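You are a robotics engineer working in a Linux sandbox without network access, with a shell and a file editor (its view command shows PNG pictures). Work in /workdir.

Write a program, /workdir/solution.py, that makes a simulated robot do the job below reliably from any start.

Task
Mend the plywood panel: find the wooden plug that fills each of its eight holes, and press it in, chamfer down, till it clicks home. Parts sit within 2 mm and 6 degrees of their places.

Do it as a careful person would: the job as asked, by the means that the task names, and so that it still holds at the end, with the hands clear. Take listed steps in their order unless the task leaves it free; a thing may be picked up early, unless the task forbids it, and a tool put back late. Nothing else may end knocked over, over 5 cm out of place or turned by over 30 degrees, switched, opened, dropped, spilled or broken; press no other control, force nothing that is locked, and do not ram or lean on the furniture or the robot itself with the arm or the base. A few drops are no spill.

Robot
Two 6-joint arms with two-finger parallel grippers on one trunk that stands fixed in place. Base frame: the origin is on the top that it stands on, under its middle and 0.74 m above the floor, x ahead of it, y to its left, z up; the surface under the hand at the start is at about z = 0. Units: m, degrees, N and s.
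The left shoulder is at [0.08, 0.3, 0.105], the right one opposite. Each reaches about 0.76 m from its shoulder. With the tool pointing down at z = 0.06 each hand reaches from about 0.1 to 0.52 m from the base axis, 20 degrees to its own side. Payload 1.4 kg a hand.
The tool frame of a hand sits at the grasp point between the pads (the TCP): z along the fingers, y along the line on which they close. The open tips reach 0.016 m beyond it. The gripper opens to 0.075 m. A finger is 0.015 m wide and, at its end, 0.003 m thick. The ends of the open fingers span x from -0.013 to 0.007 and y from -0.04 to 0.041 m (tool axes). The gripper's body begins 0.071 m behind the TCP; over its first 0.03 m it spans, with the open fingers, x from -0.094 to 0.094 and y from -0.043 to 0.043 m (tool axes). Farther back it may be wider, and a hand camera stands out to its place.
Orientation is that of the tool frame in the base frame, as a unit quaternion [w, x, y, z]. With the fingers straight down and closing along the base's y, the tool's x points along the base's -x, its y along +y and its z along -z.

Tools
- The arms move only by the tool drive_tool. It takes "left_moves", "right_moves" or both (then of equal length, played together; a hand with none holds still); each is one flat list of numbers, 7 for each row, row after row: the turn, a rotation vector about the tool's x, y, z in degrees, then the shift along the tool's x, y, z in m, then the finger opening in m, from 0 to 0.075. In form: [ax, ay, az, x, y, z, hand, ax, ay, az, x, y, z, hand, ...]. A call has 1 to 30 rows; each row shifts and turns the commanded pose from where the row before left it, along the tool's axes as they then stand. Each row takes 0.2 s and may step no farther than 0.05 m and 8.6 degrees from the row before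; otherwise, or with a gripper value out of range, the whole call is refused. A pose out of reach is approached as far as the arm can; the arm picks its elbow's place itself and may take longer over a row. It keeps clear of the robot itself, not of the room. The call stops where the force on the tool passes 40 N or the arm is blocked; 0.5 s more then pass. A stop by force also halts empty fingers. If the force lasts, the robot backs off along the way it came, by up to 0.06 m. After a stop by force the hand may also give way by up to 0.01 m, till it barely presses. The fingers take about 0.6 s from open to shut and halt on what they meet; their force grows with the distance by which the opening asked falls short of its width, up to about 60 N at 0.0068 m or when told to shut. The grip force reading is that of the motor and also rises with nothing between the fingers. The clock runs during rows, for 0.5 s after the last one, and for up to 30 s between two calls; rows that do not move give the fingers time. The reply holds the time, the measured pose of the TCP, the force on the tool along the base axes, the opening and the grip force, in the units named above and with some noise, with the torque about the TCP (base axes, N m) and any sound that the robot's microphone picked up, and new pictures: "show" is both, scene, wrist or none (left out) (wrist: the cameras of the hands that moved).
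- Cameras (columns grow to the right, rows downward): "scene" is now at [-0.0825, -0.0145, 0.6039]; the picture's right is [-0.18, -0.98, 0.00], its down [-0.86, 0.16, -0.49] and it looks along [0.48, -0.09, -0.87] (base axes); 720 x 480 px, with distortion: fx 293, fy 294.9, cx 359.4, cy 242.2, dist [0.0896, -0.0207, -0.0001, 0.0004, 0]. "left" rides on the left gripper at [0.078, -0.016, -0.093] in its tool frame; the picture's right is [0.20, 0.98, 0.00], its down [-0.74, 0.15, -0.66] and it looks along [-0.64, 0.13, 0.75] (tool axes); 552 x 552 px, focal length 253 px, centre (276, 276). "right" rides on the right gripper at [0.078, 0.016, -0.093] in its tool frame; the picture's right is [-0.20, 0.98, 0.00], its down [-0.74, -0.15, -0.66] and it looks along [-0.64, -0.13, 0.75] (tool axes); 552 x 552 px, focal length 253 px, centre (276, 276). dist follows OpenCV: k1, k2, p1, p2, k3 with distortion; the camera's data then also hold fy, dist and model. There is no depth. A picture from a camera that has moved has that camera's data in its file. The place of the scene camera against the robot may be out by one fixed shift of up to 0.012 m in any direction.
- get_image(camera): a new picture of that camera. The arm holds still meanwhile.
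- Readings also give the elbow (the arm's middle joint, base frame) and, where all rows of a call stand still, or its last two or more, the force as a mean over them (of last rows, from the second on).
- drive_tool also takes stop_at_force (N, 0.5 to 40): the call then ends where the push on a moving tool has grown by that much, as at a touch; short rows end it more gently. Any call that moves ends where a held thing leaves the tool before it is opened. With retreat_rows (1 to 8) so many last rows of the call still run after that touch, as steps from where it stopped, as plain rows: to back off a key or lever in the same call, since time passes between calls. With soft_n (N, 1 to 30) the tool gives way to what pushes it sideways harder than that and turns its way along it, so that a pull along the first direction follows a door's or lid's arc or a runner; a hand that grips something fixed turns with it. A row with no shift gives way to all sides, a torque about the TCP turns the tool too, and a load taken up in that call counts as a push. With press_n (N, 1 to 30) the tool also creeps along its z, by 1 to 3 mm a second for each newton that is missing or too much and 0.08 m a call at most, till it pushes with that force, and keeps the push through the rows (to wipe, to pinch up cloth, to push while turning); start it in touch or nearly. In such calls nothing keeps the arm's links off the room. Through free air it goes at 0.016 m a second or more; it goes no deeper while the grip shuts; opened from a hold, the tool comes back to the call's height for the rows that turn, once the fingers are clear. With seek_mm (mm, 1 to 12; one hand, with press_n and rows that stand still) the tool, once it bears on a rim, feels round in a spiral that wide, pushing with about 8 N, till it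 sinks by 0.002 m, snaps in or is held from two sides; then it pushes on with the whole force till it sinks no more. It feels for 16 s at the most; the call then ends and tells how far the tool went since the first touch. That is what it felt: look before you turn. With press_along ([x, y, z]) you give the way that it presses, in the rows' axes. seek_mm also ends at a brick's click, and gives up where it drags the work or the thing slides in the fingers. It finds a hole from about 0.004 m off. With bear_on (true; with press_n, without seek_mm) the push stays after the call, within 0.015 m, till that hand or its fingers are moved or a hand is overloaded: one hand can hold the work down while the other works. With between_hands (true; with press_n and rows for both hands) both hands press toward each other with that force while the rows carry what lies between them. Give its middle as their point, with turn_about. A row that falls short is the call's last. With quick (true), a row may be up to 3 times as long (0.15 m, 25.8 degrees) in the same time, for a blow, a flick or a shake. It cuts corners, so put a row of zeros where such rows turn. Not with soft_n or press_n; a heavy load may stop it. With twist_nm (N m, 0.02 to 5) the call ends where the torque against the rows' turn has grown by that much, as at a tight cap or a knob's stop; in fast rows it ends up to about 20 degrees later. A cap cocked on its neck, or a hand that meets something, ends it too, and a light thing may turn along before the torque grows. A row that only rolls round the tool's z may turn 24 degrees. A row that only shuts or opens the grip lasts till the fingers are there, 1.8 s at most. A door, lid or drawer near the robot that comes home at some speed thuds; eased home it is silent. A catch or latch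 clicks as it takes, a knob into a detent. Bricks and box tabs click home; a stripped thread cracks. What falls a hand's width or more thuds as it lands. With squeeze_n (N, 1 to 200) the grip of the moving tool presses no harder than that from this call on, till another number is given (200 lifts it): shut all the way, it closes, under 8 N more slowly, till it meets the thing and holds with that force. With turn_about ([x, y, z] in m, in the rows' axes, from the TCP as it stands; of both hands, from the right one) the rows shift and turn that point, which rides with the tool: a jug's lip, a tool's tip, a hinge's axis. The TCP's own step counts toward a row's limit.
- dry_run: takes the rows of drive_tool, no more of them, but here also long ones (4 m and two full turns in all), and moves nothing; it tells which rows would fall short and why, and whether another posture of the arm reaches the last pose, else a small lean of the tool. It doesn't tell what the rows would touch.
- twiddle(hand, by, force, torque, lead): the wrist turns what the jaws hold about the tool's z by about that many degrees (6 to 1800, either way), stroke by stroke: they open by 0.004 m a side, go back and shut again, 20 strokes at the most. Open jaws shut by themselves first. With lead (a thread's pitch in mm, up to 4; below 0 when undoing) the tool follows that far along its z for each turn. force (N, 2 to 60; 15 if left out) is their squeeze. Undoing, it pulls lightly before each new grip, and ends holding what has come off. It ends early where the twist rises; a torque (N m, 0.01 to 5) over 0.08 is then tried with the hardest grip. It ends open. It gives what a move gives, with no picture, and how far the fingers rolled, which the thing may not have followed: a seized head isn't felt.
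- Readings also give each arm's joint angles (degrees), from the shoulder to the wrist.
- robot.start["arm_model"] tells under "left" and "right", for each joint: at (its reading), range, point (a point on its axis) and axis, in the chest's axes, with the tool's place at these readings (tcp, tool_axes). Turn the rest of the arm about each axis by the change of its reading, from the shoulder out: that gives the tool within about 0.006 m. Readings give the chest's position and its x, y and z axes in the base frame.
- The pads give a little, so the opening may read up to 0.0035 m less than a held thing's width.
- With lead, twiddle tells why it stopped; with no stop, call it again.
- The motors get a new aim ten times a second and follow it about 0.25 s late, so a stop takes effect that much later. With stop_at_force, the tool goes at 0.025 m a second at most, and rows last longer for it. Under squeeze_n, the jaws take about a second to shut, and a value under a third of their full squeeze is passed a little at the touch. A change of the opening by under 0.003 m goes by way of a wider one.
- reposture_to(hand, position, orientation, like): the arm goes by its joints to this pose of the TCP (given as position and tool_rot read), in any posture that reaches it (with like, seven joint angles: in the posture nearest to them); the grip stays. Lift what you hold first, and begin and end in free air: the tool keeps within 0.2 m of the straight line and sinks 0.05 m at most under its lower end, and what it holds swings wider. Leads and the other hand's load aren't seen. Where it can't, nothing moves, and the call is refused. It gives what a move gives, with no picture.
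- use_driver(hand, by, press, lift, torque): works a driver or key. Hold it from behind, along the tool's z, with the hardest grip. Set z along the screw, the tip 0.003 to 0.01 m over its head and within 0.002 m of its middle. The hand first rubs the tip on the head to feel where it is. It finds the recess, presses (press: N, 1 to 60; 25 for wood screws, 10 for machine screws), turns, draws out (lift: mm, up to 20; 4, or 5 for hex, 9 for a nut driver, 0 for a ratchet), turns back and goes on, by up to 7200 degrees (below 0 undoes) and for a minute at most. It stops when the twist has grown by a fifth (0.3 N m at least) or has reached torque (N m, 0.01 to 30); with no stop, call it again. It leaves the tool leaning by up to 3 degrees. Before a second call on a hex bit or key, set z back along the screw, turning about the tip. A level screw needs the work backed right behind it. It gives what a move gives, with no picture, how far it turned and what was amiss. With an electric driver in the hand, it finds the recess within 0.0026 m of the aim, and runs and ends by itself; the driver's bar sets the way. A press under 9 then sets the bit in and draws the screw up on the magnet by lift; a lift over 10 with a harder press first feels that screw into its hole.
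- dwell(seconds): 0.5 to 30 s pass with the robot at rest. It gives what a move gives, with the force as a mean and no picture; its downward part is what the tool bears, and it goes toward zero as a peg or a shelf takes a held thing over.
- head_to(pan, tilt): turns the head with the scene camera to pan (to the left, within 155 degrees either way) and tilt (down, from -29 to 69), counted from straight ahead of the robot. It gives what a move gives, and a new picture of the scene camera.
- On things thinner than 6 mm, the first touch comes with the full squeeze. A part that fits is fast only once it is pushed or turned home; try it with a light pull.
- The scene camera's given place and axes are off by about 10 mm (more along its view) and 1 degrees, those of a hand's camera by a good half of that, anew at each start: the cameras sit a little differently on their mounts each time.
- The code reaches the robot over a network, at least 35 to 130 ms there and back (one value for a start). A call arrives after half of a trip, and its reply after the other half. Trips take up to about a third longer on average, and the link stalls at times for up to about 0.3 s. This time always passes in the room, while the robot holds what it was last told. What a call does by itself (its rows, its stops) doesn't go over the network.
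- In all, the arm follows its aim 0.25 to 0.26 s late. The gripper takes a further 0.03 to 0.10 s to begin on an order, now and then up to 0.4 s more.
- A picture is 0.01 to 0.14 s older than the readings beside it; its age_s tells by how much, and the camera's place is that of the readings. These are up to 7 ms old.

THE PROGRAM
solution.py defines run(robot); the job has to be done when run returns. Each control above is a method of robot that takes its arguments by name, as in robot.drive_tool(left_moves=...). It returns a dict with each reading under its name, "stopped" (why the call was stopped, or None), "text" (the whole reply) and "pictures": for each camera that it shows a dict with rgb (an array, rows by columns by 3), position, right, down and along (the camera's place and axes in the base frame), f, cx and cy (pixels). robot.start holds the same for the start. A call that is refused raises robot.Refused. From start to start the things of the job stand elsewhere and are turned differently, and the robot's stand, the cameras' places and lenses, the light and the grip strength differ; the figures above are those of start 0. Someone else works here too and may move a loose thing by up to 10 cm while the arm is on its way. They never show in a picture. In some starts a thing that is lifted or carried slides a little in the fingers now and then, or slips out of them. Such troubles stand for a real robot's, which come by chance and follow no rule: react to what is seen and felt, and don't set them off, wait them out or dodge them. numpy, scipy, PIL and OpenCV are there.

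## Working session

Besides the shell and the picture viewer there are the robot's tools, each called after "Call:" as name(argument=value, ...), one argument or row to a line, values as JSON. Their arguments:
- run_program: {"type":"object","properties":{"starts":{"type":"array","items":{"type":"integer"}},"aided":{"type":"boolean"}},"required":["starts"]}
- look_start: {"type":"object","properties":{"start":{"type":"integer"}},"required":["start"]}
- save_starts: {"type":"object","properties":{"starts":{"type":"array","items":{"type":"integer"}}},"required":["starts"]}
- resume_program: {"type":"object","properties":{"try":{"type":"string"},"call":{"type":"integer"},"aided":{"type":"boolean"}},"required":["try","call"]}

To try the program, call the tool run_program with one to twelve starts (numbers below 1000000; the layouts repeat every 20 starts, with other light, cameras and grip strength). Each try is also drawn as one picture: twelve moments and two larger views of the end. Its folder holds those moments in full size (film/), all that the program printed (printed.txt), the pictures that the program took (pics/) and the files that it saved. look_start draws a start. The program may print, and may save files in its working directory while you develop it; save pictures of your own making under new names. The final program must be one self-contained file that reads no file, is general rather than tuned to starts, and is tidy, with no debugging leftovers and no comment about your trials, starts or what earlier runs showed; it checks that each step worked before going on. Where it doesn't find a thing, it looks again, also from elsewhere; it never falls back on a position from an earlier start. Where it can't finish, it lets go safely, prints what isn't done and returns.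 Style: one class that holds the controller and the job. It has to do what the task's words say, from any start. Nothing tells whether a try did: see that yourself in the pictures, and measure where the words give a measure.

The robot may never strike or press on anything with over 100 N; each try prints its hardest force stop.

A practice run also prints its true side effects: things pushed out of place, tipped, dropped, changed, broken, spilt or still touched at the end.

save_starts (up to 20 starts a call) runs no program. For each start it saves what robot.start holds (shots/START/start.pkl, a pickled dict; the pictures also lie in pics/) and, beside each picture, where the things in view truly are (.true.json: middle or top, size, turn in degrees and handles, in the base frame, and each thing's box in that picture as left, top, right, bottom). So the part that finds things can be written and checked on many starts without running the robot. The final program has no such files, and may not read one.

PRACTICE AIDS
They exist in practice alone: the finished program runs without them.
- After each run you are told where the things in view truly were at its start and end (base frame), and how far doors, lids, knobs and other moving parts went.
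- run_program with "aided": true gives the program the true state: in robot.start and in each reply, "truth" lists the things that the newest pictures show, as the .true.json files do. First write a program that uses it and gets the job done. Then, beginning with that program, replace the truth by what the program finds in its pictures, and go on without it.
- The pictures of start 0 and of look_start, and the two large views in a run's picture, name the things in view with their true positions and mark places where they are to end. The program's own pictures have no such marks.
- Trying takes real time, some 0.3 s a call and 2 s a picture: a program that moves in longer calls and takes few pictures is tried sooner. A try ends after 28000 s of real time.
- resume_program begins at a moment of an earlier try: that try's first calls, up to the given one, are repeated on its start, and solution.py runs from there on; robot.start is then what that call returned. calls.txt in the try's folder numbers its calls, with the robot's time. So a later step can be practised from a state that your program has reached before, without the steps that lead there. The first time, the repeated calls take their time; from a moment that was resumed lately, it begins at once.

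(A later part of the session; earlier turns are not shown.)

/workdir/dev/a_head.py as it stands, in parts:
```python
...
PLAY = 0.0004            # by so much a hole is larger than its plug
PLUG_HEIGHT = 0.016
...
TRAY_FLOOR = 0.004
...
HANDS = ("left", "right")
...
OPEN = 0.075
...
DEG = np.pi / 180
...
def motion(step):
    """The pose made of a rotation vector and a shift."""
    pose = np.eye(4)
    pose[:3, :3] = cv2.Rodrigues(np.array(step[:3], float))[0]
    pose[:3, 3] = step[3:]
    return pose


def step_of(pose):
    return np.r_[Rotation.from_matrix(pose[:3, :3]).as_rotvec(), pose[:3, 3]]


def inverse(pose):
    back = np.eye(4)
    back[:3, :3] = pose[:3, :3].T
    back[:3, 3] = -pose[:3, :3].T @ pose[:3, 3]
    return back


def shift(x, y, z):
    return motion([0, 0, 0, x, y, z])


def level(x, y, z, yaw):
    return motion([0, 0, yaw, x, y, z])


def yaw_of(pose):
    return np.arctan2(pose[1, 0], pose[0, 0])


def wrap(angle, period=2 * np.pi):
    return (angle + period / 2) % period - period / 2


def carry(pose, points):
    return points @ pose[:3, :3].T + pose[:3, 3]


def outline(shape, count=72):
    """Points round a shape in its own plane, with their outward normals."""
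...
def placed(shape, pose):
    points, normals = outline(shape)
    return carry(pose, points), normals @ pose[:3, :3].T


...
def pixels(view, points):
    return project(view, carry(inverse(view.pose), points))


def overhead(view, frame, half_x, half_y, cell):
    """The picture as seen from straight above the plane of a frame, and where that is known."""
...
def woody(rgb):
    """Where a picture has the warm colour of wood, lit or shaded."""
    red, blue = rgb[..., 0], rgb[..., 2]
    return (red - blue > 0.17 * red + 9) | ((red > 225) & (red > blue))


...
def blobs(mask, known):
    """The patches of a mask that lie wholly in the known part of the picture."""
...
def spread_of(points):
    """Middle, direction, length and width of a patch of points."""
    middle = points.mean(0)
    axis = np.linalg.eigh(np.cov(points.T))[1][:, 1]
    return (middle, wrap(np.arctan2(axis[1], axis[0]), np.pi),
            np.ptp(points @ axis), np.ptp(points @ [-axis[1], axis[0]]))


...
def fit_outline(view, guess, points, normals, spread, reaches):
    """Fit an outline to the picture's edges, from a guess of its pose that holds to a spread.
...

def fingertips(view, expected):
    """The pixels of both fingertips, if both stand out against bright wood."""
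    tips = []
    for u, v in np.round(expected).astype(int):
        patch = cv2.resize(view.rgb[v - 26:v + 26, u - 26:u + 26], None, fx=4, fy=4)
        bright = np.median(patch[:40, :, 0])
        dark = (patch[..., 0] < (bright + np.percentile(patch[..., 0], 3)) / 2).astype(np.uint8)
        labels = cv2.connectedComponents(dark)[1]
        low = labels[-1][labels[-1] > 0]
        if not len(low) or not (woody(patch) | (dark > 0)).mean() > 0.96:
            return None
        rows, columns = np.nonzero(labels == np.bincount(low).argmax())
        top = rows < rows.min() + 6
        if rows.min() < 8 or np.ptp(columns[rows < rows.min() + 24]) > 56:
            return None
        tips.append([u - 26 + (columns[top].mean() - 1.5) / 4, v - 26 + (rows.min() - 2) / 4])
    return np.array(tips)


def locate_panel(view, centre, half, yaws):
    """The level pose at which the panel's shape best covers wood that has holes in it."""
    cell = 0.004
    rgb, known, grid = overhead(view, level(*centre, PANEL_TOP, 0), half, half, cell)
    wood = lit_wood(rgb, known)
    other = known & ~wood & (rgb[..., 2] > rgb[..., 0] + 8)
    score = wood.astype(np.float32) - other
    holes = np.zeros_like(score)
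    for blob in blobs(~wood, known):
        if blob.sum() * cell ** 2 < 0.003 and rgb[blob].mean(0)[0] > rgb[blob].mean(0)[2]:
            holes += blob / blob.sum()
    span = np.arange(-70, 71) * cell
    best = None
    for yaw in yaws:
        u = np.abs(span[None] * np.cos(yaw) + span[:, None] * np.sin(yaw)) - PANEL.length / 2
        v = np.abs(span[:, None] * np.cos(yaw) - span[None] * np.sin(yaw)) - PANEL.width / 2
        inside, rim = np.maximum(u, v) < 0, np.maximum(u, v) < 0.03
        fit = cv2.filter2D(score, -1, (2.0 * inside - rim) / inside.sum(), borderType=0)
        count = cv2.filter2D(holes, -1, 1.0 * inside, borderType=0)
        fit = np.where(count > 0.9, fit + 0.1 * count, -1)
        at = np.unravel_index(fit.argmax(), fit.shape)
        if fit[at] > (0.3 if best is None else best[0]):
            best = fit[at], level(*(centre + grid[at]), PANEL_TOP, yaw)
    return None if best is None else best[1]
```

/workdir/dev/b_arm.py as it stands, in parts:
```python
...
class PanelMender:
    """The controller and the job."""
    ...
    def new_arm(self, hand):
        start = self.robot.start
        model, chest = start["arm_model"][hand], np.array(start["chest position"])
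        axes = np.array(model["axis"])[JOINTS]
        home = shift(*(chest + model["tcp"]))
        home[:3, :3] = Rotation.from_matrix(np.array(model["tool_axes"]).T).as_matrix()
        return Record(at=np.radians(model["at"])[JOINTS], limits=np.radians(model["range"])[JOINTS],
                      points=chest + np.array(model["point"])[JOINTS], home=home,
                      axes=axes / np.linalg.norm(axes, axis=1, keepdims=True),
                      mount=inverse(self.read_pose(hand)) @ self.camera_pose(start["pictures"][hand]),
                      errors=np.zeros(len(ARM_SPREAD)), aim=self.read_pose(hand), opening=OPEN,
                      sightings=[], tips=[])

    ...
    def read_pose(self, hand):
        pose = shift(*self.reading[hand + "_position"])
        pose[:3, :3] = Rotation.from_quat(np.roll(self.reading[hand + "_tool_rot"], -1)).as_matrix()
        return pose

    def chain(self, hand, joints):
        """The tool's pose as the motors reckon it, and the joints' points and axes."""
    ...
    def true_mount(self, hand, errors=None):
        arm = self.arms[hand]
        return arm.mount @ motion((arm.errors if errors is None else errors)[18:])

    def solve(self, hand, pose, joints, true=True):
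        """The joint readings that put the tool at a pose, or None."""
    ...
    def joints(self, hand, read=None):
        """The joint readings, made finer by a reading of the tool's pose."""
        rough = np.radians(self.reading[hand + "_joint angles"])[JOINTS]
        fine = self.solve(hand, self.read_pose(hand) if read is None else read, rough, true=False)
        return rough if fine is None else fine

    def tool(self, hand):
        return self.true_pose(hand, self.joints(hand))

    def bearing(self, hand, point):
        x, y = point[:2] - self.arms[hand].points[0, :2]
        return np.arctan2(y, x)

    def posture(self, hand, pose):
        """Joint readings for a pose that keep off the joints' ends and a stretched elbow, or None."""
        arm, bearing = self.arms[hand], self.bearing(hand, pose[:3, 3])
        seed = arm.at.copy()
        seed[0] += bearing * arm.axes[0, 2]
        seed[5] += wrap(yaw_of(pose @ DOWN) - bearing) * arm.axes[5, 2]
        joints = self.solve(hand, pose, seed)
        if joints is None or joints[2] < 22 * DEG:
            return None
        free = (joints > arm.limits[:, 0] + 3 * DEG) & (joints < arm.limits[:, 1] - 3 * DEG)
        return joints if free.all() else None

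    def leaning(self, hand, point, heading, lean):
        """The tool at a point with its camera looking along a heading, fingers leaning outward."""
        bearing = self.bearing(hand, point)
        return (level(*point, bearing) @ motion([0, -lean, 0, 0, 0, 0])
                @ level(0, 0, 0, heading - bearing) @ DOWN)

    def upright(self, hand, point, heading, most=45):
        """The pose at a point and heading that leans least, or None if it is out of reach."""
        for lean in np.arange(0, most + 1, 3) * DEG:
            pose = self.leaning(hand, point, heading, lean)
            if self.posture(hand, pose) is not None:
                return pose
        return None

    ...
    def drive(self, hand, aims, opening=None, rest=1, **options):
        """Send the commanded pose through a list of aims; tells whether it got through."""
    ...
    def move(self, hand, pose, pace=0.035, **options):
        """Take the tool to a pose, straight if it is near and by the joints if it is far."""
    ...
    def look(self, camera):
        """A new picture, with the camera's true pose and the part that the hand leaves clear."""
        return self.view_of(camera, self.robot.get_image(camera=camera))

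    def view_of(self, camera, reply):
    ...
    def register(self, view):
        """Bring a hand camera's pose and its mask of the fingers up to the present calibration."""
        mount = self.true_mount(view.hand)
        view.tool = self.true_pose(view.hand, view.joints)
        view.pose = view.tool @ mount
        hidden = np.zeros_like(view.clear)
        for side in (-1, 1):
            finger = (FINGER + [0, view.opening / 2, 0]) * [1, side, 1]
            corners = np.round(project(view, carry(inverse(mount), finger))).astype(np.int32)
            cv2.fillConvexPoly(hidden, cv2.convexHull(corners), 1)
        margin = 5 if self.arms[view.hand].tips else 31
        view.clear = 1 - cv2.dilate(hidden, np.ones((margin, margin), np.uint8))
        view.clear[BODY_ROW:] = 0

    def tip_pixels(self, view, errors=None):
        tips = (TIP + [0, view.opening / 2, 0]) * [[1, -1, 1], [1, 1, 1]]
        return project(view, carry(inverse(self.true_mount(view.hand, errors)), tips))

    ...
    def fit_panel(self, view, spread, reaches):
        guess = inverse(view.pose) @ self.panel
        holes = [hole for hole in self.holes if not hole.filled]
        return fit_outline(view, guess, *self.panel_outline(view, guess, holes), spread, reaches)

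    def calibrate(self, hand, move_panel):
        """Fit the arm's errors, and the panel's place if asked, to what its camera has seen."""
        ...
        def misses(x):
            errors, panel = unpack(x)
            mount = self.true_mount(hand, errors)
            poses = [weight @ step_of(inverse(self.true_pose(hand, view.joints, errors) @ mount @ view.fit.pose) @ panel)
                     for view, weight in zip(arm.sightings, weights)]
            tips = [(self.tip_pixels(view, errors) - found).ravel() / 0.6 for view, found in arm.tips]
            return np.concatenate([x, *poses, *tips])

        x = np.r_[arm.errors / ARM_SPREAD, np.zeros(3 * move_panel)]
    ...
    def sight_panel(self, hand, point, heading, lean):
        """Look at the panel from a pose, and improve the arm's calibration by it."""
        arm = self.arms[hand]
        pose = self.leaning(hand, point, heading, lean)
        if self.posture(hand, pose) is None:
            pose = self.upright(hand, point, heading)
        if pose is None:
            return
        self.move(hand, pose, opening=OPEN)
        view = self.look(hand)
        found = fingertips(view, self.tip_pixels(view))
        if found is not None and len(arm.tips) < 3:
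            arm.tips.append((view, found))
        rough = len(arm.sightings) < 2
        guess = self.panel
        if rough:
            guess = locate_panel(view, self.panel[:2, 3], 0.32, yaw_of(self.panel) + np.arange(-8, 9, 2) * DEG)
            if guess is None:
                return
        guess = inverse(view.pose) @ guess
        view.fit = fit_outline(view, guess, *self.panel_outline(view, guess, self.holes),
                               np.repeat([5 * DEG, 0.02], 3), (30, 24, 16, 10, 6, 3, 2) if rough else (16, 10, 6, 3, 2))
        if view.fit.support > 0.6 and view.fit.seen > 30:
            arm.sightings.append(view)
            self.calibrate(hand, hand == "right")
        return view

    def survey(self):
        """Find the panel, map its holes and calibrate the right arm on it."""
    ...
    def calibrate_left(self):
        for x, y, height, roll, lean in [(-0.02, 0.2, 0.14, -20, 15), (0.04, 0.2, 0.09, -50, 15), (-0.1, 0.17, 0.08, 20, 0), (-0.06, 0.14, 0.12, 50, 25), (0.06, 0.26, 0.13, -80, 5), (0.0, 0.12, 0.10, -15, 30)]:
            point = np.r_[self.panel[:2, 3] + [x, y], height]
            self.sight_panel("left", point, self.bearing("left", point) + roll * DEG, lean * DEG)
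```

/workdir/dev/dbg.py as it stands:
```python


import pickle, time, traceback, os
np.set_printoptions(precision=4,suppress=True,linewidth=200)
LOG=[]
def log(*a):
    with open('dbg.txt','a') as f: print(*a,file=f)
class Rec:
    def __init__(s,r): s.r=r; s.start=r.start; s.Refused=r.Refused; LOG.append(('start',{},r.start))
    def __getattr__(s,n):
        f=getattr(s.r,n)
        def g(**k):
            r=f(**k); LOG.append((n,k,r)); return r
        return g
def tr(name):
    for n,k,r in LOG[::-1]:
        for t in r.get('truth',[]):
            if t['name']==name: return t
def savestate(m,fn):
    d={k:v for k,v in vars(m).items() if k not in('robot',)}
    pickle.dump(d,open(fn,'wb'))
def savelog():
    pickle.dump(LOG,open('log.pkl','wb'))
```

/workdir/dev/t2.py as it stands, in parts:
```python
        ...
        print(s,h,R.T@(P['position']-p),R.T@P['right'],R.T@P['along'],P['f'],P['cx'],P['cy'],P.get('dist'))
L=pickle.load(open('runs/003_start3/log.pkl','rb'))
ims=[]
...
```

```bash
cd /workdir
python3 - <<'EOF'
s=open('dev/a_head.py').read()
a=s.index('def fingertips');b=s.index('def locate_panel')
s=s[:a]+'''def fingertips(views, expected):
    """The pixels of both open fingertips: they stay dark while the background changes."""
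    still = np.percentile([view.rgb.max(2) for view in views], 80, axis=0).astype(np.float32)
    tips = []
    for u, v in np.round(expected).astype(int):
        patch = cv2.resize(still[v - 30:v + 30, u - 30:u + 30], None, fx=4, fy=4)
        finger = np.percentile(patch[-40:], 10)
        labels = cv2.connectedComponents((patch < (np.median(patch[:60]) + finger) / 2).astype(np.uint8))[1]
        low = labels[-1][labels[-1] > 0]
        if not len(low):
            return None
        rows, columns = np.nonzero(labels == np.bincount(low).argmax())
        if rows.min() < 8 or np.ptp(columns[rows < rows.min() + 24]) > 56:
            return None
        tips.append([u - 30 + (columns[rows < rows.min() + 6].mean() - 1.5) / 4,
                     v - 30 + (rows.min() - 2) / 4])
    return np.array(tips)


'''+s[b:]
s+='''

def cover(grid, points):
    """The cells of an overhead grid that lie within the convex hull of some points."""
    cell = grid[0, 1, 0] - grid[0, 0, 0]
    corners = np.round((points[:, :2] - grid[0, 0]) / cell * 16).astype(np.int32)
    mask = np.zeros(grid.shape[:2], np.uint8)
    return cv2.fillConvexPoly(mask, cv2.convexHull(corners), 1, shift=4) > 0


def match_plug(view, blob, grid, top, shape):
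    """Fit a plug, lying flat with its top at some height, to a patch of wood seen from above."""
    patch, camera = grid[blob], view.pose[:3, 3]
    middle, yaw, _, _ = spread_of(patch)
    away = (middle - camera[:2]) / np.linalg.norm(middle - camera[:2])
    aside = np.array([-away[1], away[0]])
    pose = level(0, 0, top, yaw)
    rim = placed(shape, pose)[0][:, :2]
    pose[:2, 3] = (away * ((patch @ away).max() - (rim @ away).max())
                   + aside * ((patch @ aside).max() + (patch @ aside).min()) / 2)
    points, normals = outline(shape)
    far = carry(pose, normals)[:, :2] @ away - pose[:2, 3] @ away > -0.3
    spread = [0.3 * DEG, 0.3 * DEG, 15 * DEG, 0.004, 0.004, 0.001]
    fit = fit_outline(view, inverse(view.pose) @ pose, points[far], -normals[far], spread, (6, 3))
    fit = fit_outline(view, fit.pose, points, -normals, spread, (3, 2))
    pose = view.pose @ fit.pose
    rim = carry(pose, points)
    foot = rim - [0, 0, PLUG_HEIGHT]
    face = cover(grid, on_plane(camera, rim, top))
    whole = cover(grid, on_plane(camera, np.r_[rim, foot], top))
    misfit = ((face & ~blob).sum() + (blob & ~whole).sum()) / max(face.sum(), 1)
    return Record(pose=pose, misfit=misfit, support=fit.support)


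def on_plane(camera, points, height):
    """Where the rays from a camera through some points meet a level plane."""
    return camera + (points - camera) * (height - camera[2]) / (points[..., 2:] - camera[2])
'''
open('dev/a_head.py','w').write(s)
s=open('dev/b_arm.py').read()
s=s.replace("sightings=[], tips=[])","sightings=[], tips=None)")
s=s.replace("margin = 5 if self.arms[view.hand].tips else 31","margin = 31 if self.arms[view.hand].tips is None else 5")
s=s.replace('''            tips = [(self.tip_pixels(view, errors) - found).ravel() / 0.6 for view, found in arm.tips]
            return np.concatenate([x, *poses, *tips])
''','''            tips = [] if arm.tips is None else (self.tip_pixels(arm.sightings[0], errors) - arm.tips).ravel() / 0.4
            return np.concatenate([x, *poses, tips])
''')
s=s.replace('''        found = fingertips(view, self.tip_pixels(view))
        if found is not None and len(arm.tips) < 3:
            arm.tips.append((view, found))
''','')
s=s.replace('''            arm.sightings.append(view)
''','''            arm.sightings.append(view)
            if len(arm.sightings) >= 3:
                arm.tips = fingertips(arm.sightings, self.tip_pixels(view))
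''')
open('dev/b_arm.py','w').write(s)
EOF
cat > dev/c_job.py <<'EOF'

    # ------------------------------------------------------------ the plugs

    @staticmethod
    def plug_of(hole):
        return Record(kind=hole.kind, length=hole.length - PLAY, width=hole.width - PLAY)

    def spot_plugs(self, view):
        """Tell for each plug in a hand's picture which hole it fills, and note where it lies."""
        top = TRAY_FLOOR + PLUG_HEIGHT
        centre = view.pose[:2, 3] + 0.08 * view.pose[:2, 2]
        rgb, known, grid = overhead(view, level(*centre, top, 0), 0.24, 0.24, 0.001)
        grid = grid + centre
        wood = cv2.morphologyEx(woody(rgb).astype(np.uint8), cv2.MORPH_OPEN, np.ones((3, 3), np.uint8))
        spotted = []
        for blob in blobs(wood & known, known):
            if not 250 < blob.sum() < 4500:
                continue
            middle, _, length, width = spread_of(grid[blob])
            if np.linalg.norm(middle - view.pose[:2, 3]) > 1.5 * view.pose[2, 3]:
                continue
            matches = [(match_plug(view, blob, grid, top, self.plug_of(hole)), hole) for hole in self.holes
                       if hole.length - 0.006 < length < hole.length + 0.028 and hole.width - 0.006 < width < hole.width + 0.028]
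            matches.sort(key=lambda pair: pair[0].misfit - 0.3 * pair[0].support)
            spotted.append((middle, matches))
        return spotted
EOF
cat > dev/off.py <<'EOF'
import pickle,sys,types
def load(*extra):
    g={'__name__':'sol'}
    import glob
    exec(compile(''.join(open(f).read() for f in ['dev/a_head.py','dev/b_arm.py']+sorted(glob.glob('dev/c_*.py'))),'sol','exec'),g)
    return g
globals().update(load())
np.set_printoptions(precision=4,suppress=True,linewidth=200)
def restore(run,fn='state.pkl'):
    L=pickle.load(open(f'runs/{run}/log.pkl','rb'))
    m=PanelMender.__new__(PanelMender);vars(m).update(pickle.load(open(f'runs/{run}/{fn}','rb')))
    return m,L
def views(m,L):
    for i,(n,k,r) in enumerate(L):
        if 'time' in r: m.reading=r
        if n=='get_image': yield i,m.view_of(k['camera'],r)
EOF
cat > dev/t4.py <<'EOF'
from off import *
import time
m,L=restore('005_start3')
for h in HANDS:
    a=m.arms[h];print(a.tips[-1][1].ravel());a.tips=fingertips(a.sightings,m.tip_pixels(a.sightings[0]));print(a.tips.ravel());m.calibrate(h,h=='right')
for i,v in views(m,L):
    if i<34: continue
    t=time.time();S=m.spot_plugs(v);print(i,v.hand,'%.2f'%(time.time()-t))
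    for mid,M in S: print('   ',np.round(mid,3),' | '.join('%s%.0f %.2f %.2f'%(h.kind[0],h.length*1e3,f.misfit,f.support) for f,h in M[:2]),M and (np.round(M[0][0].pose[:3,3]*1e3,1),round(yaw_of(M[0][0].pose)/DEG,1)))
EOF
python3 dev/t4.py | sed 's/np.float64//; s/array//'
```

```text
[197.7182 230.75   347.7447 257.    ]
[197.7551 230.75   347.8618 257.    ]
[206.6304 260.     358.4963 234.75  ]
[206.5889 260.     358.4665 235.    ]
35 left 0.17
    [0.253 0.067] r25 0.04 0.97 | r30 0.20 0.06 (([251.9,  65.2,  19.9]), (55.5))
    [0.326 0.084] b59 0.11 0.94 | o46 0.27 0.38 (([326.2,  82.3,  19.5]), (70.0))
    [0.333 0.172] r20 0.09 0.99 | r25 0.27 0.24 (([333.4, 172.6,  19.8]), (21.5))
37 left 0.28
    [0.255 0.069] r25 0.02 1.00 | r30 0.15 0.06 (([250.9,  64.4,  19.8]), (39.8))
    [0.404 0.156] r40 0.05 0.92 | o46 0.70 0.24 (([404.3, 155.1,  20. ]), (-24.5))
    [0.334 0.171] r20 0.04 0.99 | r25 0.33 0.10 (([333.2, 171. ,  20. ]), (25.6))
39 left 0.17
    [0.327 0.084] b59 0.09 1.00 | o46 0.35 0.14 (([326.6,  83.8,  19. ]), (70.4))
    [0.333 0.171] r20 0.07 0.92 | r25 0.30 0.24 (([333.4, 174.2,  19.8]), (85.7))
41 left 0.38
    [0.324 0.086] b59 0.09 0.86 | o46 0.29 0.38 (([324.4,  80.9,  18.9]), (69.9))
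    [0.258 0.16 ] o62 0.01 0.96 | r40 0.57 0.07 (([254.6, 159.5,  18.4]), (91.9))
    [0.401 0.157] r40 0.02 0.92 | o46 0.73 0.18 (([403.2, 155.9,  20. ]), (-22.3))
    [0.332 0.172] r20 0.01 0.90 | r25 0.32 0.00 (([332. , 171.6,  19.9]), (-42.8))
43 right 0.17
    [ 0.412 -0.707] o46 0.11 1.00 | r40 0.25 0.31 (([ 412.1, -707.4,   24.5]), (48.6))
45 right 0.15
    [ 0.415 -0.607] r30 0.01 0.78 | r25 0.39 0.22 (([ 414.3, -608.5,   20.4]), (44.7))
47 right 0.28
    [ 0.429 -0.719] o46 0.32 0.42 | b59 0.41 0.22 (([ 430.1, -725. ,   21.8]), (48.4))
    [ 0.434 -0.613] r30 0.24 0.28 | r40 0.20 0.07 (([ 437. , -612.7,   20.6]), (0.8))
49 right 0.14
    [ 0.413 -0.606] r30 0.02 0.92 | r25 0.35 0.22 (([ 413.2, -605.8,   20. ]), (-2.1))
```

```bash
cd /workdir; cat > dev/t5.py <<'EOF'
from off import *
m,L=restore('005_start3')
for h in HANDS:
    a=m.arms[h];a.tips=fingertips(a.sightings,m.tip_pixels(a.sightings[0]));m.calibrate(h,h=='right')
ims=[]
for i,v in views(m,L):
    if i<40: continue
    r=L[i][2]['pictures'][v.hand]
    print(i,r['age_s'],np.round(np.degrees(v.joints),1),np.round(np.degrees(v.joints-m.joints(v.hand)),2),len(L[i-1][1][v.hand+'_moves'])//7,m.reading[v.hand+'_wrist_force'],m.reading[v.hand+'_moment'])
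    if v.hand=='right':
        im=v.rgb.astype('u1').copy()
        for t in L[0][2]['truth']:
            if t['name'].endswith('plug'):
                sh=Record(kind=t['name'].split()[1],length=t['size'][0],width=t['size'][1])
                for u in pixels(v,placed(sh,level(t['centre'][0]-0.023,t['centre'][1],0.02,t['yaw']*DEG))[0]): cv2.circle(im,tuple(np.round(u).astype(int)),0,(0,255,0),-1)
        ims.append(im[:400,76:476])
cv2.imwrite('z.png',np.hstack(ims)[:,:,::-1])
EOF
python3 dev/t5.py
```

```text
41 0.119 [ 40.7  19.2  99.5  62.2  89.1 -63.4] [0.09 0.   0.03 0.11 0.   0.14] 15 [4.4, -3.2, 0.4] [0.02, 0.04, -0.06]
43 0.11 [-43.7  49.7  35.2  65.9  91.    1.4] [-0.02  0.24 -0.68  0.25  0.07 -0.03] 9 [-6.2, 6.3, -4.8] [-0.06, -0.05, 0.03]
45 0.11 [-45.3  54.3  38.   61.5  90.2  47.8] [-0.01  0.47 -1.02  0.71  0.06  0.06] 7 [1.8, -2.2, 1.1] [0.03, 0.05, 0.03]
47 0.107 [-38.1  61.1  24.4  67.5  91.9 -35.1] [-0.03 -0.04  0.2  -0.04 -0.    0.06] 12 [-6.8, 4.9, -2.3] [-0.02, -0.13, -0.04]
49 0.132 [-51.8  59.   32.4  80.1  91.1  67. ] [-0.04  0.51 -0.89  0.7   0.08 -0.05] 16 [4.3, -5.9, 1.9] [-0.01, 0.02, 0.04]
```

View /workdir/z.png

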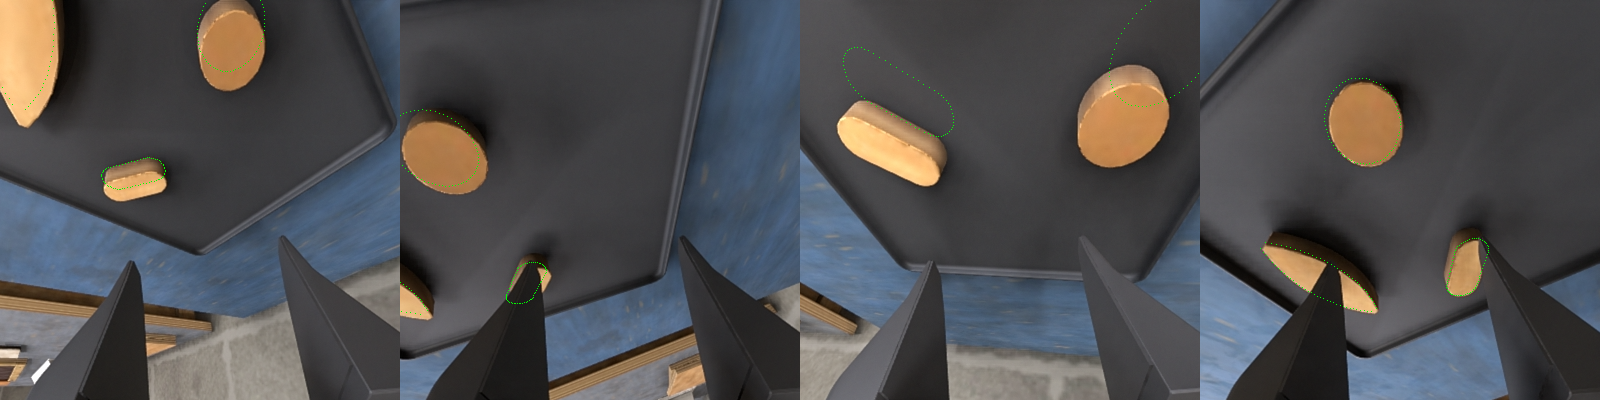

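```bash
cd /workdir; cat > dev/e4.py <<'EOF'
def run(robot):
    m=PanelMender(Rec(robot))
    try:
        m.survey()
        savestate(m,'state.pkl')
        c=m.panel[:3,3]
        h='right'
        for x,z,lean,roll in [(0.45,0.12,15,0),(0.48,0.12,15,0),(0.50,0.12,15,0),(0.52,0.12,15,0),(0.53,0.12,15,0),(0.54,0.12,15,0),(0.53,0.12,15,0),(0.52,0.12,15,0),(0.50,0.12,15,0),(0.45,0.12,15,0),
                              (0.45,0.08,0,0),(0.47,0.08,0,0),(0.48,0.08,0,0),(0.49,0.08,0,0),(0.45,0.08,0,0),(0.5,0.08,10,90),(0.53,0.08,10,90),(0.55,0.08,10,90),(0.57,0.08,10,90),(0.53,0.08,10,90)]:
            P=m.leaning(h,np.array([x,-0.3,z]),roll*DEG,lean*DEG)
            if m.posture(h,P) is not None: m.move(h,P);m.look(h)
    except Exception: log(traceback.format_exc())
    savelog()
EOF
cat > dev/t6.py <<'EOF'
from off import *
m,L=restore('005_start3')
for h in HANDS:
    a=m.arms[h];a.tips=fingertips(a.sightings,m.tip_pixels(a.sightings[0]));m.calibrate(h,h=='right')
def pnp(v):
    P=[];N=[];c=np.array([0.39,-0.65,0.02])
    for t in L[0][2]['truth']:
        if t['name'].endswith('plug') and t['centre'][1]<-0.4:
            sh=Record(kind=t['name'].split()[1],length=t['size'][0],width=t['size'][1])
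            p,n=placed(sh,level(t['centre'][0]-0.023-c[0],t['centre'][1]-c[1],0,t['yaw']*DEG));P.append(p);N.append(-n)
    P=np.vstack(P);N=np.vstack(N);best=None
    for dx in np.arange(-0.03,0.031,0.006):
      for dy in np.arange(-0.03,0.031,0.006):
        f=fit_outline(v,inverse(v.pose)@shift(*(c+[dx,dy,0])),P,N,np.repeat([5*DEG,0.02],3),(6,4,2))
        if f.seen>60 and (best is None or f.support*f.seen>best.support*best.seen): best=f
    cam=shift(*c)@inverse(best.pose);tool=cam@inverse(m.true_mount('right'))
    d=tool@inverse(v.tool)
    q=m.solve('right',tool,v.joints)
    print(np.round(np.degrees(v.joints),1),best.seen,round(best.support,2),'rot',np.round(np.degrees(step_of(d)[:3]),1),'tcp',np.round((tool[:3,3]-v.tool[:3,3])*1e3,1),'dq',None if q is None else np.round(np.degrees(q-v.joints),1))
for i,v in views(m,L):
    if i>42: pnp(v)
L3=pickle.load(open('runs/003_start3/log.pkl','rb'))
for t,r in L3:
    if t=='rtray': m.reading=r;pnp(m.view_of('right',r))
EOF
python3 dev/t6.py
```

```text
[-43.7  49.7  35.2  65.9  91.    1.4] 191 0.83 rot [0.9 0.3 0.6] tcp [-3.1  3.5 -5.7] dq [-0.1 -1.3  3.6 -1.4 -0.7 -0.5]
[-45.3  54.3  38.   61.5  90.2  47.8] 139 0.82 rot [ 0.7 -0.4  0.6] tcp [-1.4  4.  -1.7] dq [-0.1 -1.4  3.  -1.4 -0.9 -0.3]
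[-38.1  61.1  24.4  67.5  91.9 -35.1] 144 0.65 rot [ 0.7  2.1 -1.2] tcp [-16.1   8.8 -13. ] dq [-0.1 -7.4 16.7 -7.3  1.1  0.9]
[-51.8  59.   32.4  80.1  91.1  67. ] 172 0.72 rot [ 0.1 -1.4 -0. ] tcp [-0.7  1.9  0.9] dq [-0.3 -2.9  5.4 -3.3 -1.2 -0.2]
[-41.2  47.2  36.4  75.8  90.3  -0. ] 216 0.87 rot [1.  1.6 0. ] tcp [ -4.2   4.3 -11. ] dq [ 0.2 -0.7  3.7 -1.1  0.3  0.1]
[-43.8  51.3  40.4  68.3  90.3  -0.1] 203 0.78 rot [ 0.7 -0.3  0.9] tcp [-1.6  3.   0.7] dq [-0.1 -1.   1.6 -0.4 -0.9 -0.8]
[-47.6  48.1  48.3  64.3  89.2  41.5] 202 0.82 rot [ 0.5 -0.4  0.3] tcp [-1.7  2.5 -2.1] dq [-0.2 -1.1  2.4 -1.3 -0.7 -0.3]
[-49.3  46.7  55.4  63.5  88.8  74.8] 173 0.85 rot [ 0.7 -0.2  0.2] tcp [-0.7  2.  -1.7] dq [-0.1  0.   0.4  0.1 -0.7 -0.3]
[-53.4  44.7  59.4  66.2  89.1  56. ] 154 0.86 rot [ 0.8 -0.   0.7] tcp [-0.5  1.4 -2.2] dq [-0.1  0.5 -0.3  0.4 -0.5 -0.7]
[-40.   43.4  42.8  73.5  90.2   0.1] 216 0.9 rot [ 0.   0.4 -0.2] tcp [-1.5  0.8 -2.5] dq [ 0.  -0.5  1.4 -0.6  0.3  0.2]
```

```bash
cd /workdir
sed -i 's/joints\[2\] < 22 \* DEG/joints[2] < 52 * DEG/' dev/b_arm.py
python3 - <<'EOF'
s=open('dev/c_job.py').read()
a=s.index("            spotted.append((middle, matches))")
s=s[:a]+'''            if matches and matches[0][0].misfit < 0.22 and matches[0][0].support > 0.55:
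                match, hole = matches[0]
                hole.plug = match.pose
                spotted.append(hole)
        return spotted

    def settle(self, hand, pose, within, tries=4):
        """Trim the command until the tool, which trails it, has come to a pose."""
        arm = self.arms[hand]
        goal = self.chain(hand, self.solve(hand, pose, self.joints(hand)))[0]
        for _ in range(tries):
            miss = step_of(inverse(self.read_pose(hand)) @ goal)
            self.trace('settle', miss)
            if np.linalg.norm(miss[3:]) < within and np.linalg.norm(miss[:3]) < 0.6 * DEG:
                break
            self.drive(hand, [arm.aim @ motion(miss)], rest=0)

    def trace(self, *a):
        pass

    def fit_held(self, view, hole, grip, spread):
        points, normals = outline(self.plug_of(hole))
        mount = self.true_mount(view.hand)
        fit = fit_outline(view, inverse(mount) @ grip, points, -normals, spread, (6, 4, 2))
        return mount @ fit.pose, fit
'''
open('dev/c_job.py','w').write(s)
EOF
cat > dev/e5.py <<'EOF'
def fmt(s): return np.round(np.r_[np.degrees(s[:3]),s[3:]*1e3],2)
class Dev(PanelMender):
    def trace(s,*a): log('   ',*[fmt(x) if isinstance(x,np.ndarray) and x.shape==(6,) else x for x in a])
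    def st(s,tag,h='right'):
        r=s.reading; extra=[l for l in r['text'].split('\n') if not l.startswith(('left_','right_','time','chest','head','right joints','left joints'))]
        log(len(LOG)-1,tag,'t',r['time'],np.round(s.tool(h)[:3,3]*1e3,1),'F',r[h+'_wrist_force'],'M',r[h+'_moment'],'o',r[h+'_opening'],r[h+'_grasp_force'],r['stopped'] or '',extra)
def getstate(robot,fn):
    m=Dev.__new__(Dev);vars(m).update(pickle.load(open(fn,'rb')));m.robot=Rec(robot);m.reading=robot.start;return m
def run(robot):
    m=Dev(Rec(robot));h='right'
    try:
        m.survey()
        for t in [t for t in LOG[0][2]['truth'] if t['name']=='plug tray']:
            for k in (0.85,1.0):
                c=np.array([0.06,-0.3])+k*(np.array(t['centre'][:2])-[0.06,-0.3])
                P=m.upright(h,np.r_[c,0.12],m.bearing(h,c))
                if P is not None: m.move(h,P);m.spot_plugs(m.look(h))
        m.move(h,m.upright(h,np.array([0.35,-0.3,0.1]),0))
        savestate(m,'state.pkl'); log('calls',len(LOG)-1)
        for k in m.holes: log(k.kind,k.length,k.plug is not None and (k.plug[:3,3],np.hypot(*(k.plug[:2,3]-[0.06,-0.3]))))
        # positioning test
        rng=np.random.default_rng(0)
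        for mode in ('plain','dither','dither2'):
            for i in range(5):
                P=m.leaning(h,np.r_[0.35,-0.22,0.06]+rng.uniform(-.01,.01,3),1.5,0)
                m.move(h,P)
                if mode=='plain': m.settle(h,P,0.0003,5);log('')
                else:
                    q=m.posture(h,P);A=np.array([0.7,0.7,0.9,1.2,1.2,1.2])*DEG
                    seq=[1,-0.8,0.65,-0.5,0.4,-0.3,0.2,-0.12,0.06,0] if mode=='dither' else [0.7,0.7,-0.55,-0.55,0.42,0.42,-0.3,-0.3,0.2,0.2,-0.1,-0.1,0]
                    m.drive(h,[m.chain(h,q+A*a)[0] for a in seq])
                    log(mode,fmt(step_of(inverse(m.tool(h))@P)),np.round(np.degrees(m.joints(h)-q),2))
    except Exception: log(traceback.format_exc())
    savelog()
EOF
cat dev/a_head.py dev/b_arm.py dev/c_job.py dev/dbg.py dev/e5.py > solution.py
```

```text
(no output)
```

Call:
run_program(
  starts=[1],
  aided=true,
)

```text
start 1: the program ran to its end; ended at 137 s after 75 calls; force stops 0; side effects: none; picture: runs/006_start1/film.png
truly, at the start (base frame, m): plywood panel middle [0.364, -0.284, 0.012], turned -95.0 degrees; medium round plug middle [0.345, -0.627, 0.012], turned -96.0 degrees; small boat plug middle [0.213, 0.048, 0.012], turned -108.0 degrees; tiny round plug middle [0.218, 0.138, 0.012], turned -94.0 degrees; large oval plug middle [0.141, 0.123, 0.012], turned -86.0 degrees; small oval plug middle [0.339, -0.724, 0.012], turned -131.0 degrees; large round plug middle [0.289, 0.125, 0.012], turned -94.0 degrees; large boat plug middle [0.267, -0.674, 0.012], turned -84.0 degrees; small round plug middle [0.14, 0.028, 0.012], turned -94.0 degrees; plug tray middle [0.214, 0.078, 0.006], turned -94.0 degrees; sound board middle [0.666, 0.054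, 0.036], turned -90.0 degrees; sound board middle [0.67, 0.051, 0.012], turned -89.0 degrees; plug tray middle [0.339, -0.682, 0.006], turned -96.0 degrees
truly, at the end (base frame, m): plywood panel middle [0.364, -0.284, 0.012], turned -95.0 degrees; small boat plug middle [0.213, 0.048, 0.012], turned -108.0 degrees; tiny round plug middle [0.218, 0.138, 0.012], turned -94.0 degrees; large oval plug middle [0.141, 0.123, 0.012], turned -86.0 degrees; small oval plug middle [0.339, -0.724, 0.012], turned -131.0 degrees; large round plug middle [0.289, 0.125, 0.012], turned -94.0 degrees; large boat plug middle [0.267, -0.674, 0.012], turned -84.0 degrees; small round plug middle [0.14, 0.028, 0.012], turned -94.0 degrees; plug tray middle [0.214, 0.078, 0.006], turned -94.0 degrees; sound board middle [0.666, 0.054, 0.036], turned -90.0 degrees; sound board middle [0.67, 0.051, 0.012], turned -89.0 degrees
```

```bash
cd /workdir; cat $(ls -d runs/* | tail -1)/dbg.txt
```

```text
calls 29
round 0.02056324573255814 (array([0.2332, 0.1372, 0.0198]), np.float64(0.47023451198282196))
round 0.04045942099860668 (array([0.304 , 0.1218, 0.0198]), np.float64(0.48724553659815206))
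round 0.0256288604187559 (array([0.1547, 0.0281, 0.02  ]), np.float64(0.34147740306472146))
boat 0.08291574138643194 (array([ 0.2775, -0.6765,  0.0172]), np.float64(0.434853191977558))
oval 0.04646402630905123 (array([ 0.3499, -0.7279,  0.0176]), np.float64(0.5168749932473226))
boat 0.059335617460542084 (array([0.2293, 0.0486, 0.0169]), np.float64(0.38757314757275657))
round 0.03056724026869722 (array([ 0.3559, -0.6288,  0.0199]), np.float64(0.4423358835269646))
oval 0.06244461538273549 (array([0.1568, 0.1251, 0.0166]), np.float64(0.43601079461912445))
    settle [ 0.19 -0.1  -0.57  0.25  0.79  0.11]
    settle [ 0.19  0.03  0.16 -0.38 -0.06 -0.45]
    settle [ 0.19  0.03  0.16 -0.38 -0.16 -0.46]
    settle [-0.14 -0.12 -0.01  0.11 -0.36 -0.67]
    settle [-0.14 -0.12  0.15  0.81 -0.48 -0.57]

    settle [ 0.43 -0.19 -0.17 -0.71  0.78 -3.58]
    settle [ 0.19  0.05 -0.    0.41 -0.76  0.43]
    settle [-0.13  0.22 -0.08  0.32 -0.13  1.47]
    settle [-0.38  0.13  0.16  0.24  0.71  1.12]
    settle [-0.22 -0.03  0.16  0.43  0.31  0.9 ]

    settle [ 0.28 -0.28  0.15  1.   -2.65 -1.05]
    settle [ 0.12  0.05 -0.   -0.21  1.57  0.65]
    settle [-0.2   0.06 -0.17  0.21  1.96  0.67]
    settle [ 0.12  0.06 -0.08 -0.16 -0.51 -1.1 ]
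    settle [ 0.04 -0.02 -0.09 -0.06 -0.62 -1.11]

    settle [-0.11  0.12 -0.08  0.51 -0.63  1.33]
    settle [-0.11  0.13 -0.16  0.23  0.17 -0.03]

    settle [ 0.35 -0.19 -0.17  0.79 -1.46 -3.15]
    settle [-0.05  0.04  0.32  0.02  0.29  0.68]
    settle [-0.21  0.06 -0.    0.54  0.8   1.92]
    settle [-0.21  0.06 -0.    0.44  1.05  1.23]
    settle [ 0.03 -0.03 -0.01 -0.1  -0.7  -0.89]

dither [ 0.03 -0.11 -0.09  0.81  0.24 -0.61] [ 0.14  0.24 -0.13 -0.04  0.08  0.23]
dither [ 0.18 -0.05 -0.    1.11 -0.85 -0.42] [ 0.23  0.14 -0.06  0.11 -0.04  0.23]
dither [ 0.03  0.02 -0.    0.57 -0.11 -0.89] [ 0.09  0.1   0.09 -0.17 -0.03  0.09]
dither [ 0.11 -0.01 -0.08  0.88 -0.2  -0.41] [ 0.13  0.16 -0.11  0.04 -0.04  0.21]
dither [ 0.2  -0.07 -0.    0.89 -0.23 -1.31] [ 0.14  0.3  -0.06 -0.02 -0.03  0.14]
dither2 [ 0.27 -0.03 -0.08  0.83 -0.1  -1.11] [ 0.09  0.36 -0.18  0.08 -0.1   0.16]
dither2 [ 0.19 -0.08 -0.    0.78 -0.43 -1.11] [ 0.15  0.24 -0.02 -0.01 -0.02  0.15]
dither2 [-0.04 -0.04 -0.17  1.27  0.3  -1.01] [ 0.19  0.24 -0.06 -0.2   0.06  0.36]
dither2 [ 0.11  0.05 -0.    1.15  0.1  -0.87] [ 0.12  0.24 -0.1  -0.06 -0.1   0.12]
dither2 [ 0.03  0.06 -0.    0.83  0.1  -0.88] [ 0.09  0.14  0.02 -0.16 -0.07  0.09]
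```

```bash
cd /workdir; sed -n '27,31p' runs/006_start1/calls.txt; sed -n '1,/^def run/p' dev/e5.py | head -n -1 > dev/dev.py; cat dev/dev.py >> dev/dbg.py; cat > dev/e6.py <<'EOF'
def pick(m,k,depth=0.0075,roll=None,lean=0):
    h='right';p=k.plug[:3,3];b=m.bearing(h,p)
    head=b+roll*DEG if k.kind=='round' else b+wrap(yaw_of(k.plug)-b,np.pi)
    P=m.upright(h,p+[0,0,0.045],head);m.move(h,P,opening=OPEN)
    m.spot_plugs(m.look(h));p=k.plug[:3,3].copy();log('plug',p,yaw_of(k.plug)/DEG);p[2]=0.02
    if k.kind!='round': head=head+wrap(yaw_of(k.plug)-head,np.pi)
    G=m.leaning(h,p-[0,0,depth],head,lean*DEG)@shift(0,0,-0.016)
    m.move(h,shift(0,0,0.012)@G,opening=k.width+0.02);m.settle(h,shift(0,0,0.012)@G,0.001,2)
    m.move(h,G,pace=0.01);m.settle(h,G,0.001,2);m.st('down')
    T=m.tool(h)
    m.drive(h,[],opening=0,rest=2);m.st('shut')
    grip=inverse(T)@level(*p,head)
    m.move(h,shift(0,0,0.035)@G,pace=0.02);m.st('lift')
    v=m.look(h);g,f=m.fit_held(v,k,grip,[2*DEG,3*DEG,4*DEG,.003,.002,.001]);log('held',fmt(step_of(inverse(grip)@g)),f.support,f.seen)
    return g
def over(m,k,grip,z,off=(0,0),dyaw=0):
    h='right';H=m.panel@k.pose;p=H[:3,3];b=m.bearing(h,p)
    head=b+wrap(yaw_of(H)-b,np.pi)
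    return level(p[0]+off[0],p[1]+off[1],p[2]+PLUG_HEIGHT+z,head+dyaw*DEG)@inverse(grip)
def approach(m,k,grip,off=(0,0),dyaw=0):
    h='right'
    m.move(h,over(m,k,grip,0.025),pace=0.025);v=m.look(h)
    f=m.fit_panel(v,np.repeat([0.4*DEG,0.003],3),(6,3,2));log('panel',fmt(step_of(inverse(m.panel)@v.pose@f.pose)),f.support,f.seen);m.panel=v.pose@f.pose
    g,f=m.fit_held(v,k,grip,[1*DEG,2*DEG,2*DEG,.002,.001,.001]);log('held',fmt(step_of(inverse(grip)@g)),f.support,f.seen)
    P=over(m,k,grip,0.003,off,dyaw);m.move(h,P,pace=0.01);m.settle(h,P,0.0005,4);m.look(h);m.st('over')
    log('plug in hole frame',fmt(step_of(inverse(m.panel@k.pose)@m.tool(h)@grip)))
def run(robot):
    m=getstate(robot,'/workdir/runs/006_start1/state.pkl');h='right'
    try:
        for i,off,mode in ((2,(0,0),'plain'),(5,(0,0),'press'),(7,(0.002,0.0),'seek')):
            k=m.holes[i];log('=====',k.kind,k.length)
            grip=pick(m,k,roll=-60);approach(m,k,grip,off)
            if mode=='plain':
                for j in range(9):
                    m.drive(h,[shift(0,0,-0.002)@m.arms[h].aim],rest=0);m.st('step')
            elif mode=='press':
                m.drive(h,[],rest=10,press_n=8);m.st('press8')
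                m.drive(h,[],rest=10,press_n=25);m.st('press25')
            else:
                m.drive(h,[],rest=10,press_n=25,seek_mm=4);m.st('seek')
            log('plug in hole frame',fmt(step_of(inverse(m.panel@k.pose)@m.tool(h)@grip)))
            m.look(h)
            m.drive(h,[],opening=k.width+0.015,rest=2);m.st('open')
            m.move(h,shift(0,0,0.04)@m.tool(h));m.look(h)
            log([t for t in LOG[-1][2]['truth'] if abs(t['size'][0]-k.length)<0.0015], (m.panel@k.pose)[:3,3])
    except Exception: log(traceback.format_exc())
    savelog()
EOF
cat dev/a_head.py dev/b_arm.py dev/c_job.py dev/dbg.py dev/e6.py > solution.py
```

```text
27 67.9 s drive_tool
28 68.0 s get_image
29 72.0 s drive_tool
30 75.1 s drive_tool
31 75.8 s drive_tool
```

Call:
resume_program(
  try="006_start1",
  call=29,
  aided=true,
)

```text
start 1: the program ran to its end; ended at 133 s after 54 calls; force stops 0; side effects: none; picture: runs/007_start1/film.png
truly, at the start (base frame, m): plywood panel middle [0.364, -0.284, 0.012], turned -95.0 degrees; medium round plug middle [0.345, -0.627, 0.012], turned -96.0 degrees; small boat plug middle [0.213, 0.048, 0.012], turned -108.0 degrees; tiny round plug middle [0.218, 0.138, 0.012], turned -94.0 degrees; large oval plug middle [0.141, 0.123, 0.012], turned -86.0 degrees; small oval plug middle [0.339, -0.724, 0.012], turned -131.0 degrees; large round plug middle [0.289, 0.125, 0.012], turned -94.0 degrees; large boat plug middle [0.267, -0.674, 0.012], turned -84.0 degrees; small round plug middle [0.14, 0.028, 0.012], turned -94.0 degrees; plug tray middle [0.214, 0.078, 0.006], turned -94.0 degrees; sound board middle [0.666, 0.054, 0.036], turned -90.0 degrees; sound board middle [0.67, 0.051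, 0.012], turned -89.0 degrees; plug tray middle [0.339, -0.682, 0.006], turned -96.0 degrees
truly, at the end (base frame, m): plywood panel middle [0.364, -0.284, 0.012], turned -95.0 degrees; medium round plug middle [0.345, -0.627, 0.012], turned -96.0 degrees; tiny round plug middle [0.218, 0.138, 0.012], turned -94.0 degrees; large oval plug middle [0.141, 0.123, 0.012], turned -86.0 degrees; small oval plug middle [0.339, -0.724, 0.012], turned -131.0 degrees; large round plug middle [0.289, 0.125, 0.012], turned -94.0 degrees; large boat plug middle [0.267, -0.674, 0.012], turned -84.0 degrees; small round plug middle [0.384, -0.436, 0.026], turned 156.0 degrees; plug tray middle [0.214, 0.078, 0.006], turned -94.0 degrees; sound board middle [0.666, 0.054, 0.036], turned -90.0 degrees; sound board middle [0.67, 0.051, 0.012], turned -89.0 degrees
```

```bash
cd /workdir; grep -v settle $(ls -d runs/* | tail -1)/dbg.txt
```

```text
===== round 0.0256288604187559
plug [0.1548 0.0276 0.0198] -18.280181135982176
7 down t 79.6 [154.6  27.4  27.9] F [0.7, 2.1, 0.7] M [-0.06, -0.01, 0.02] o 0.0459 0.0  []
8 shut t 80.8 [154.1  26.9  27. ] F [-0.6, -0.8, 0.1] M [0.02, 0.01, 0.03] o 0.0238 57.8  []
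9 lift t 82.0 [154.9  28.   59.5] F [1.1, 1.4, -0.4] M [0.02, 0.0, 0.02] o 0.0238 57.7  []
held [-0.46  0.75  0.07  1.14 -0.72 -0.4 ] 0.7567567567567568 37
panel [ 0.01 -0.13 -0.08  0.08  0.68 -0.35] 0.9307958477508651 289
held [ 0.25 -3.7   0.01  0.24 -0.62  0.37] 0.6666666666666666 39
15 over t 90.3 [ 396.2 -437.3   51.1] F [4.0, -1.4, 0.8] M [0.03, 0.04, -0.02] o 0.0238 58.1  []
plug in hole frame [-0.06  0.23  0.1   0.23 -0.07 18.81]
16 step t 91.2 [ 395.7 -436.8   48.8] F [0.5, 1.0, 1.2] M [0.03, 0.0, 0.01] o 0.0238 58.6  []
17 step t 92.0 [ 396.4 -436.7   46.9] F [-0.3, -1.0, 0.6] M [0.04, 0.03, 0.0] o 0.0238 58.5  []
18 step t 92.8 [ 396.3 -437.3   45.4] F [4.1, -0.8, 1.9] M [0.04, 0.07, -0.02] o 0.0238 58.0  []
19 step t 93.6 [ 396.8 -436.9   42.8] F [3.0, -2.3, 0.9] M [0.0, 0.03, 0.04] o 0.0238 57.9  []
20 step t 94.4 [ 396.4 -437.3   41.6] F [0.5, 0.2, 0.8] M [-0.01, 0.05, 0.01] o 0.0238 58.2  []
21 step t 95.2 [ 396.5 -437.4   41.4] F [0.3, 0.1, 2.7] M [-0.04, 0.03, 0.01] o 0.0238 58.1  []
22 step t 96.0 [ 396.5 -437.2   40.9] F [1.3, -0.6, 2.7] M [-0.04, 0.04, -0.01] o 0.0238 57.9  []
23 step t 96.7 [ 396.5 -437.1   41. ] F [2.5, -0.5, 4.8] M [-0.04, 0.12, 0.03] o 0.0238 58.0  []
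24 step t 97.5 [ 396.5 -437.1   40.9] F [3.0, -0.8, 6.6] M [-0.1, 0.09, -0.06] o 0.0238 58.1  []
plug in hole frame [ 0.19  0.17 -0.07 -0.01  0.25  8.58]
26 open t 98.8 [ 401.6 -438.1   41.6] F [1.2, -1.0, 5.6] M [-0.03, 0.1, -0.01] o 0.0404 0.1  []
[{'name': 'small round plug', 'centre': [0.384, -0.436, 0.026], 'size': [0.025, 0.025, 0.016], 'yaw': 156.0, 'tilt': 0, 'foot_top_z': [0.018, 0.034]}] [ 0.3956 -0.4386  0.024 ]
===== boat 0.059335617460542084
plug [0.2272 0.0445 0.0194] 69.57469956195968
35 down t 110.0 [227.9  44.5  28. ] F [0.9, 1.1, 1.9] M [-0.06, 0.03, -0.01] o 0.0384 0.1  []
36 shut t 111.2 [227.4  44.2  27.3] F [-1.0, -1.6, -0.1] M [0.05, 0.0, -0.03] o 0.0167 57.9  []
37 lift t 112.3 [228.   42.9  58.2] F [0.0, -2.5, -1.5] M [-0.02, -0.04, 0.02] o 0.0167 58.0  []
held [ 0.15 -2.98  0.1  -0.05  0.23  0.26] 0.896551724137931 29
panel [ 0.02  0.13 -0.05  0.36 -0.24  0.29] 0.9313186813186813 364
held [ 0.05  0.49  0.35  0.45  0.29 -0.28] 0.9310344827586207 29
46 over t 120.7 [ 311.7 -228.1   49.9] F [-0.8, 0.0, -1.0] M [0.03, 0.01, -0.05] o 0.0167 58.1  []
plug in hole frame [ -0.09   0.24 179.95   0.1   -0.21  18.25]
47 press8 t 123.4 [ 312.6 -228.3   46.6] F [-2.2, 0.1, 6.6] M [0.3, -0.07, 0.05] o 0.0166 57.9  []
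48 press25 t 126.0 [ 310.9 -230.8   42.1] F [-2.0, 3.5, 22.1] M [-0.01, -0.03, 0.11] o 0.0166 57.9  []
plug in hole frame [   0.51    2.69 -179.87    2.92   -0.49   10.39]
50 open t 127.2 [ 318.3 -232.1   41.5] F [0.2, 3.6, 21.5] M [0.16, 0.34, -0.03] o 0.0337 0.1  []
[{'name': 'small boat plug', 'centre': [0.298, -0.227, 0.026], 'size': [0.058, 0.018, 0.016], 'yaw': -95.0, 'tilt': 0, 'foot_top_z': [0.018, 0.034]}] [ 0.311  -0.2287  0.0239]
===== oval 0.06244461538273549
plug [0.1576 0.1244 0.018 ] -86.70198959142601
Traceback (most recent call last):
  File "solution.py", line 731, in run
    grip=pick(m,k,roll=-60);approach(m,k,grip,off)
  File "solution.py", line 707, in pick
  File "solution.py", line 437, in move
    raise Unfinished(f"the {hand} hand cannot reach {np.round(pose[:3, 3], 3)}")
<run_path>.Unfinished: the right hand cannot reach [0.158 0.124 0.04 ]
```

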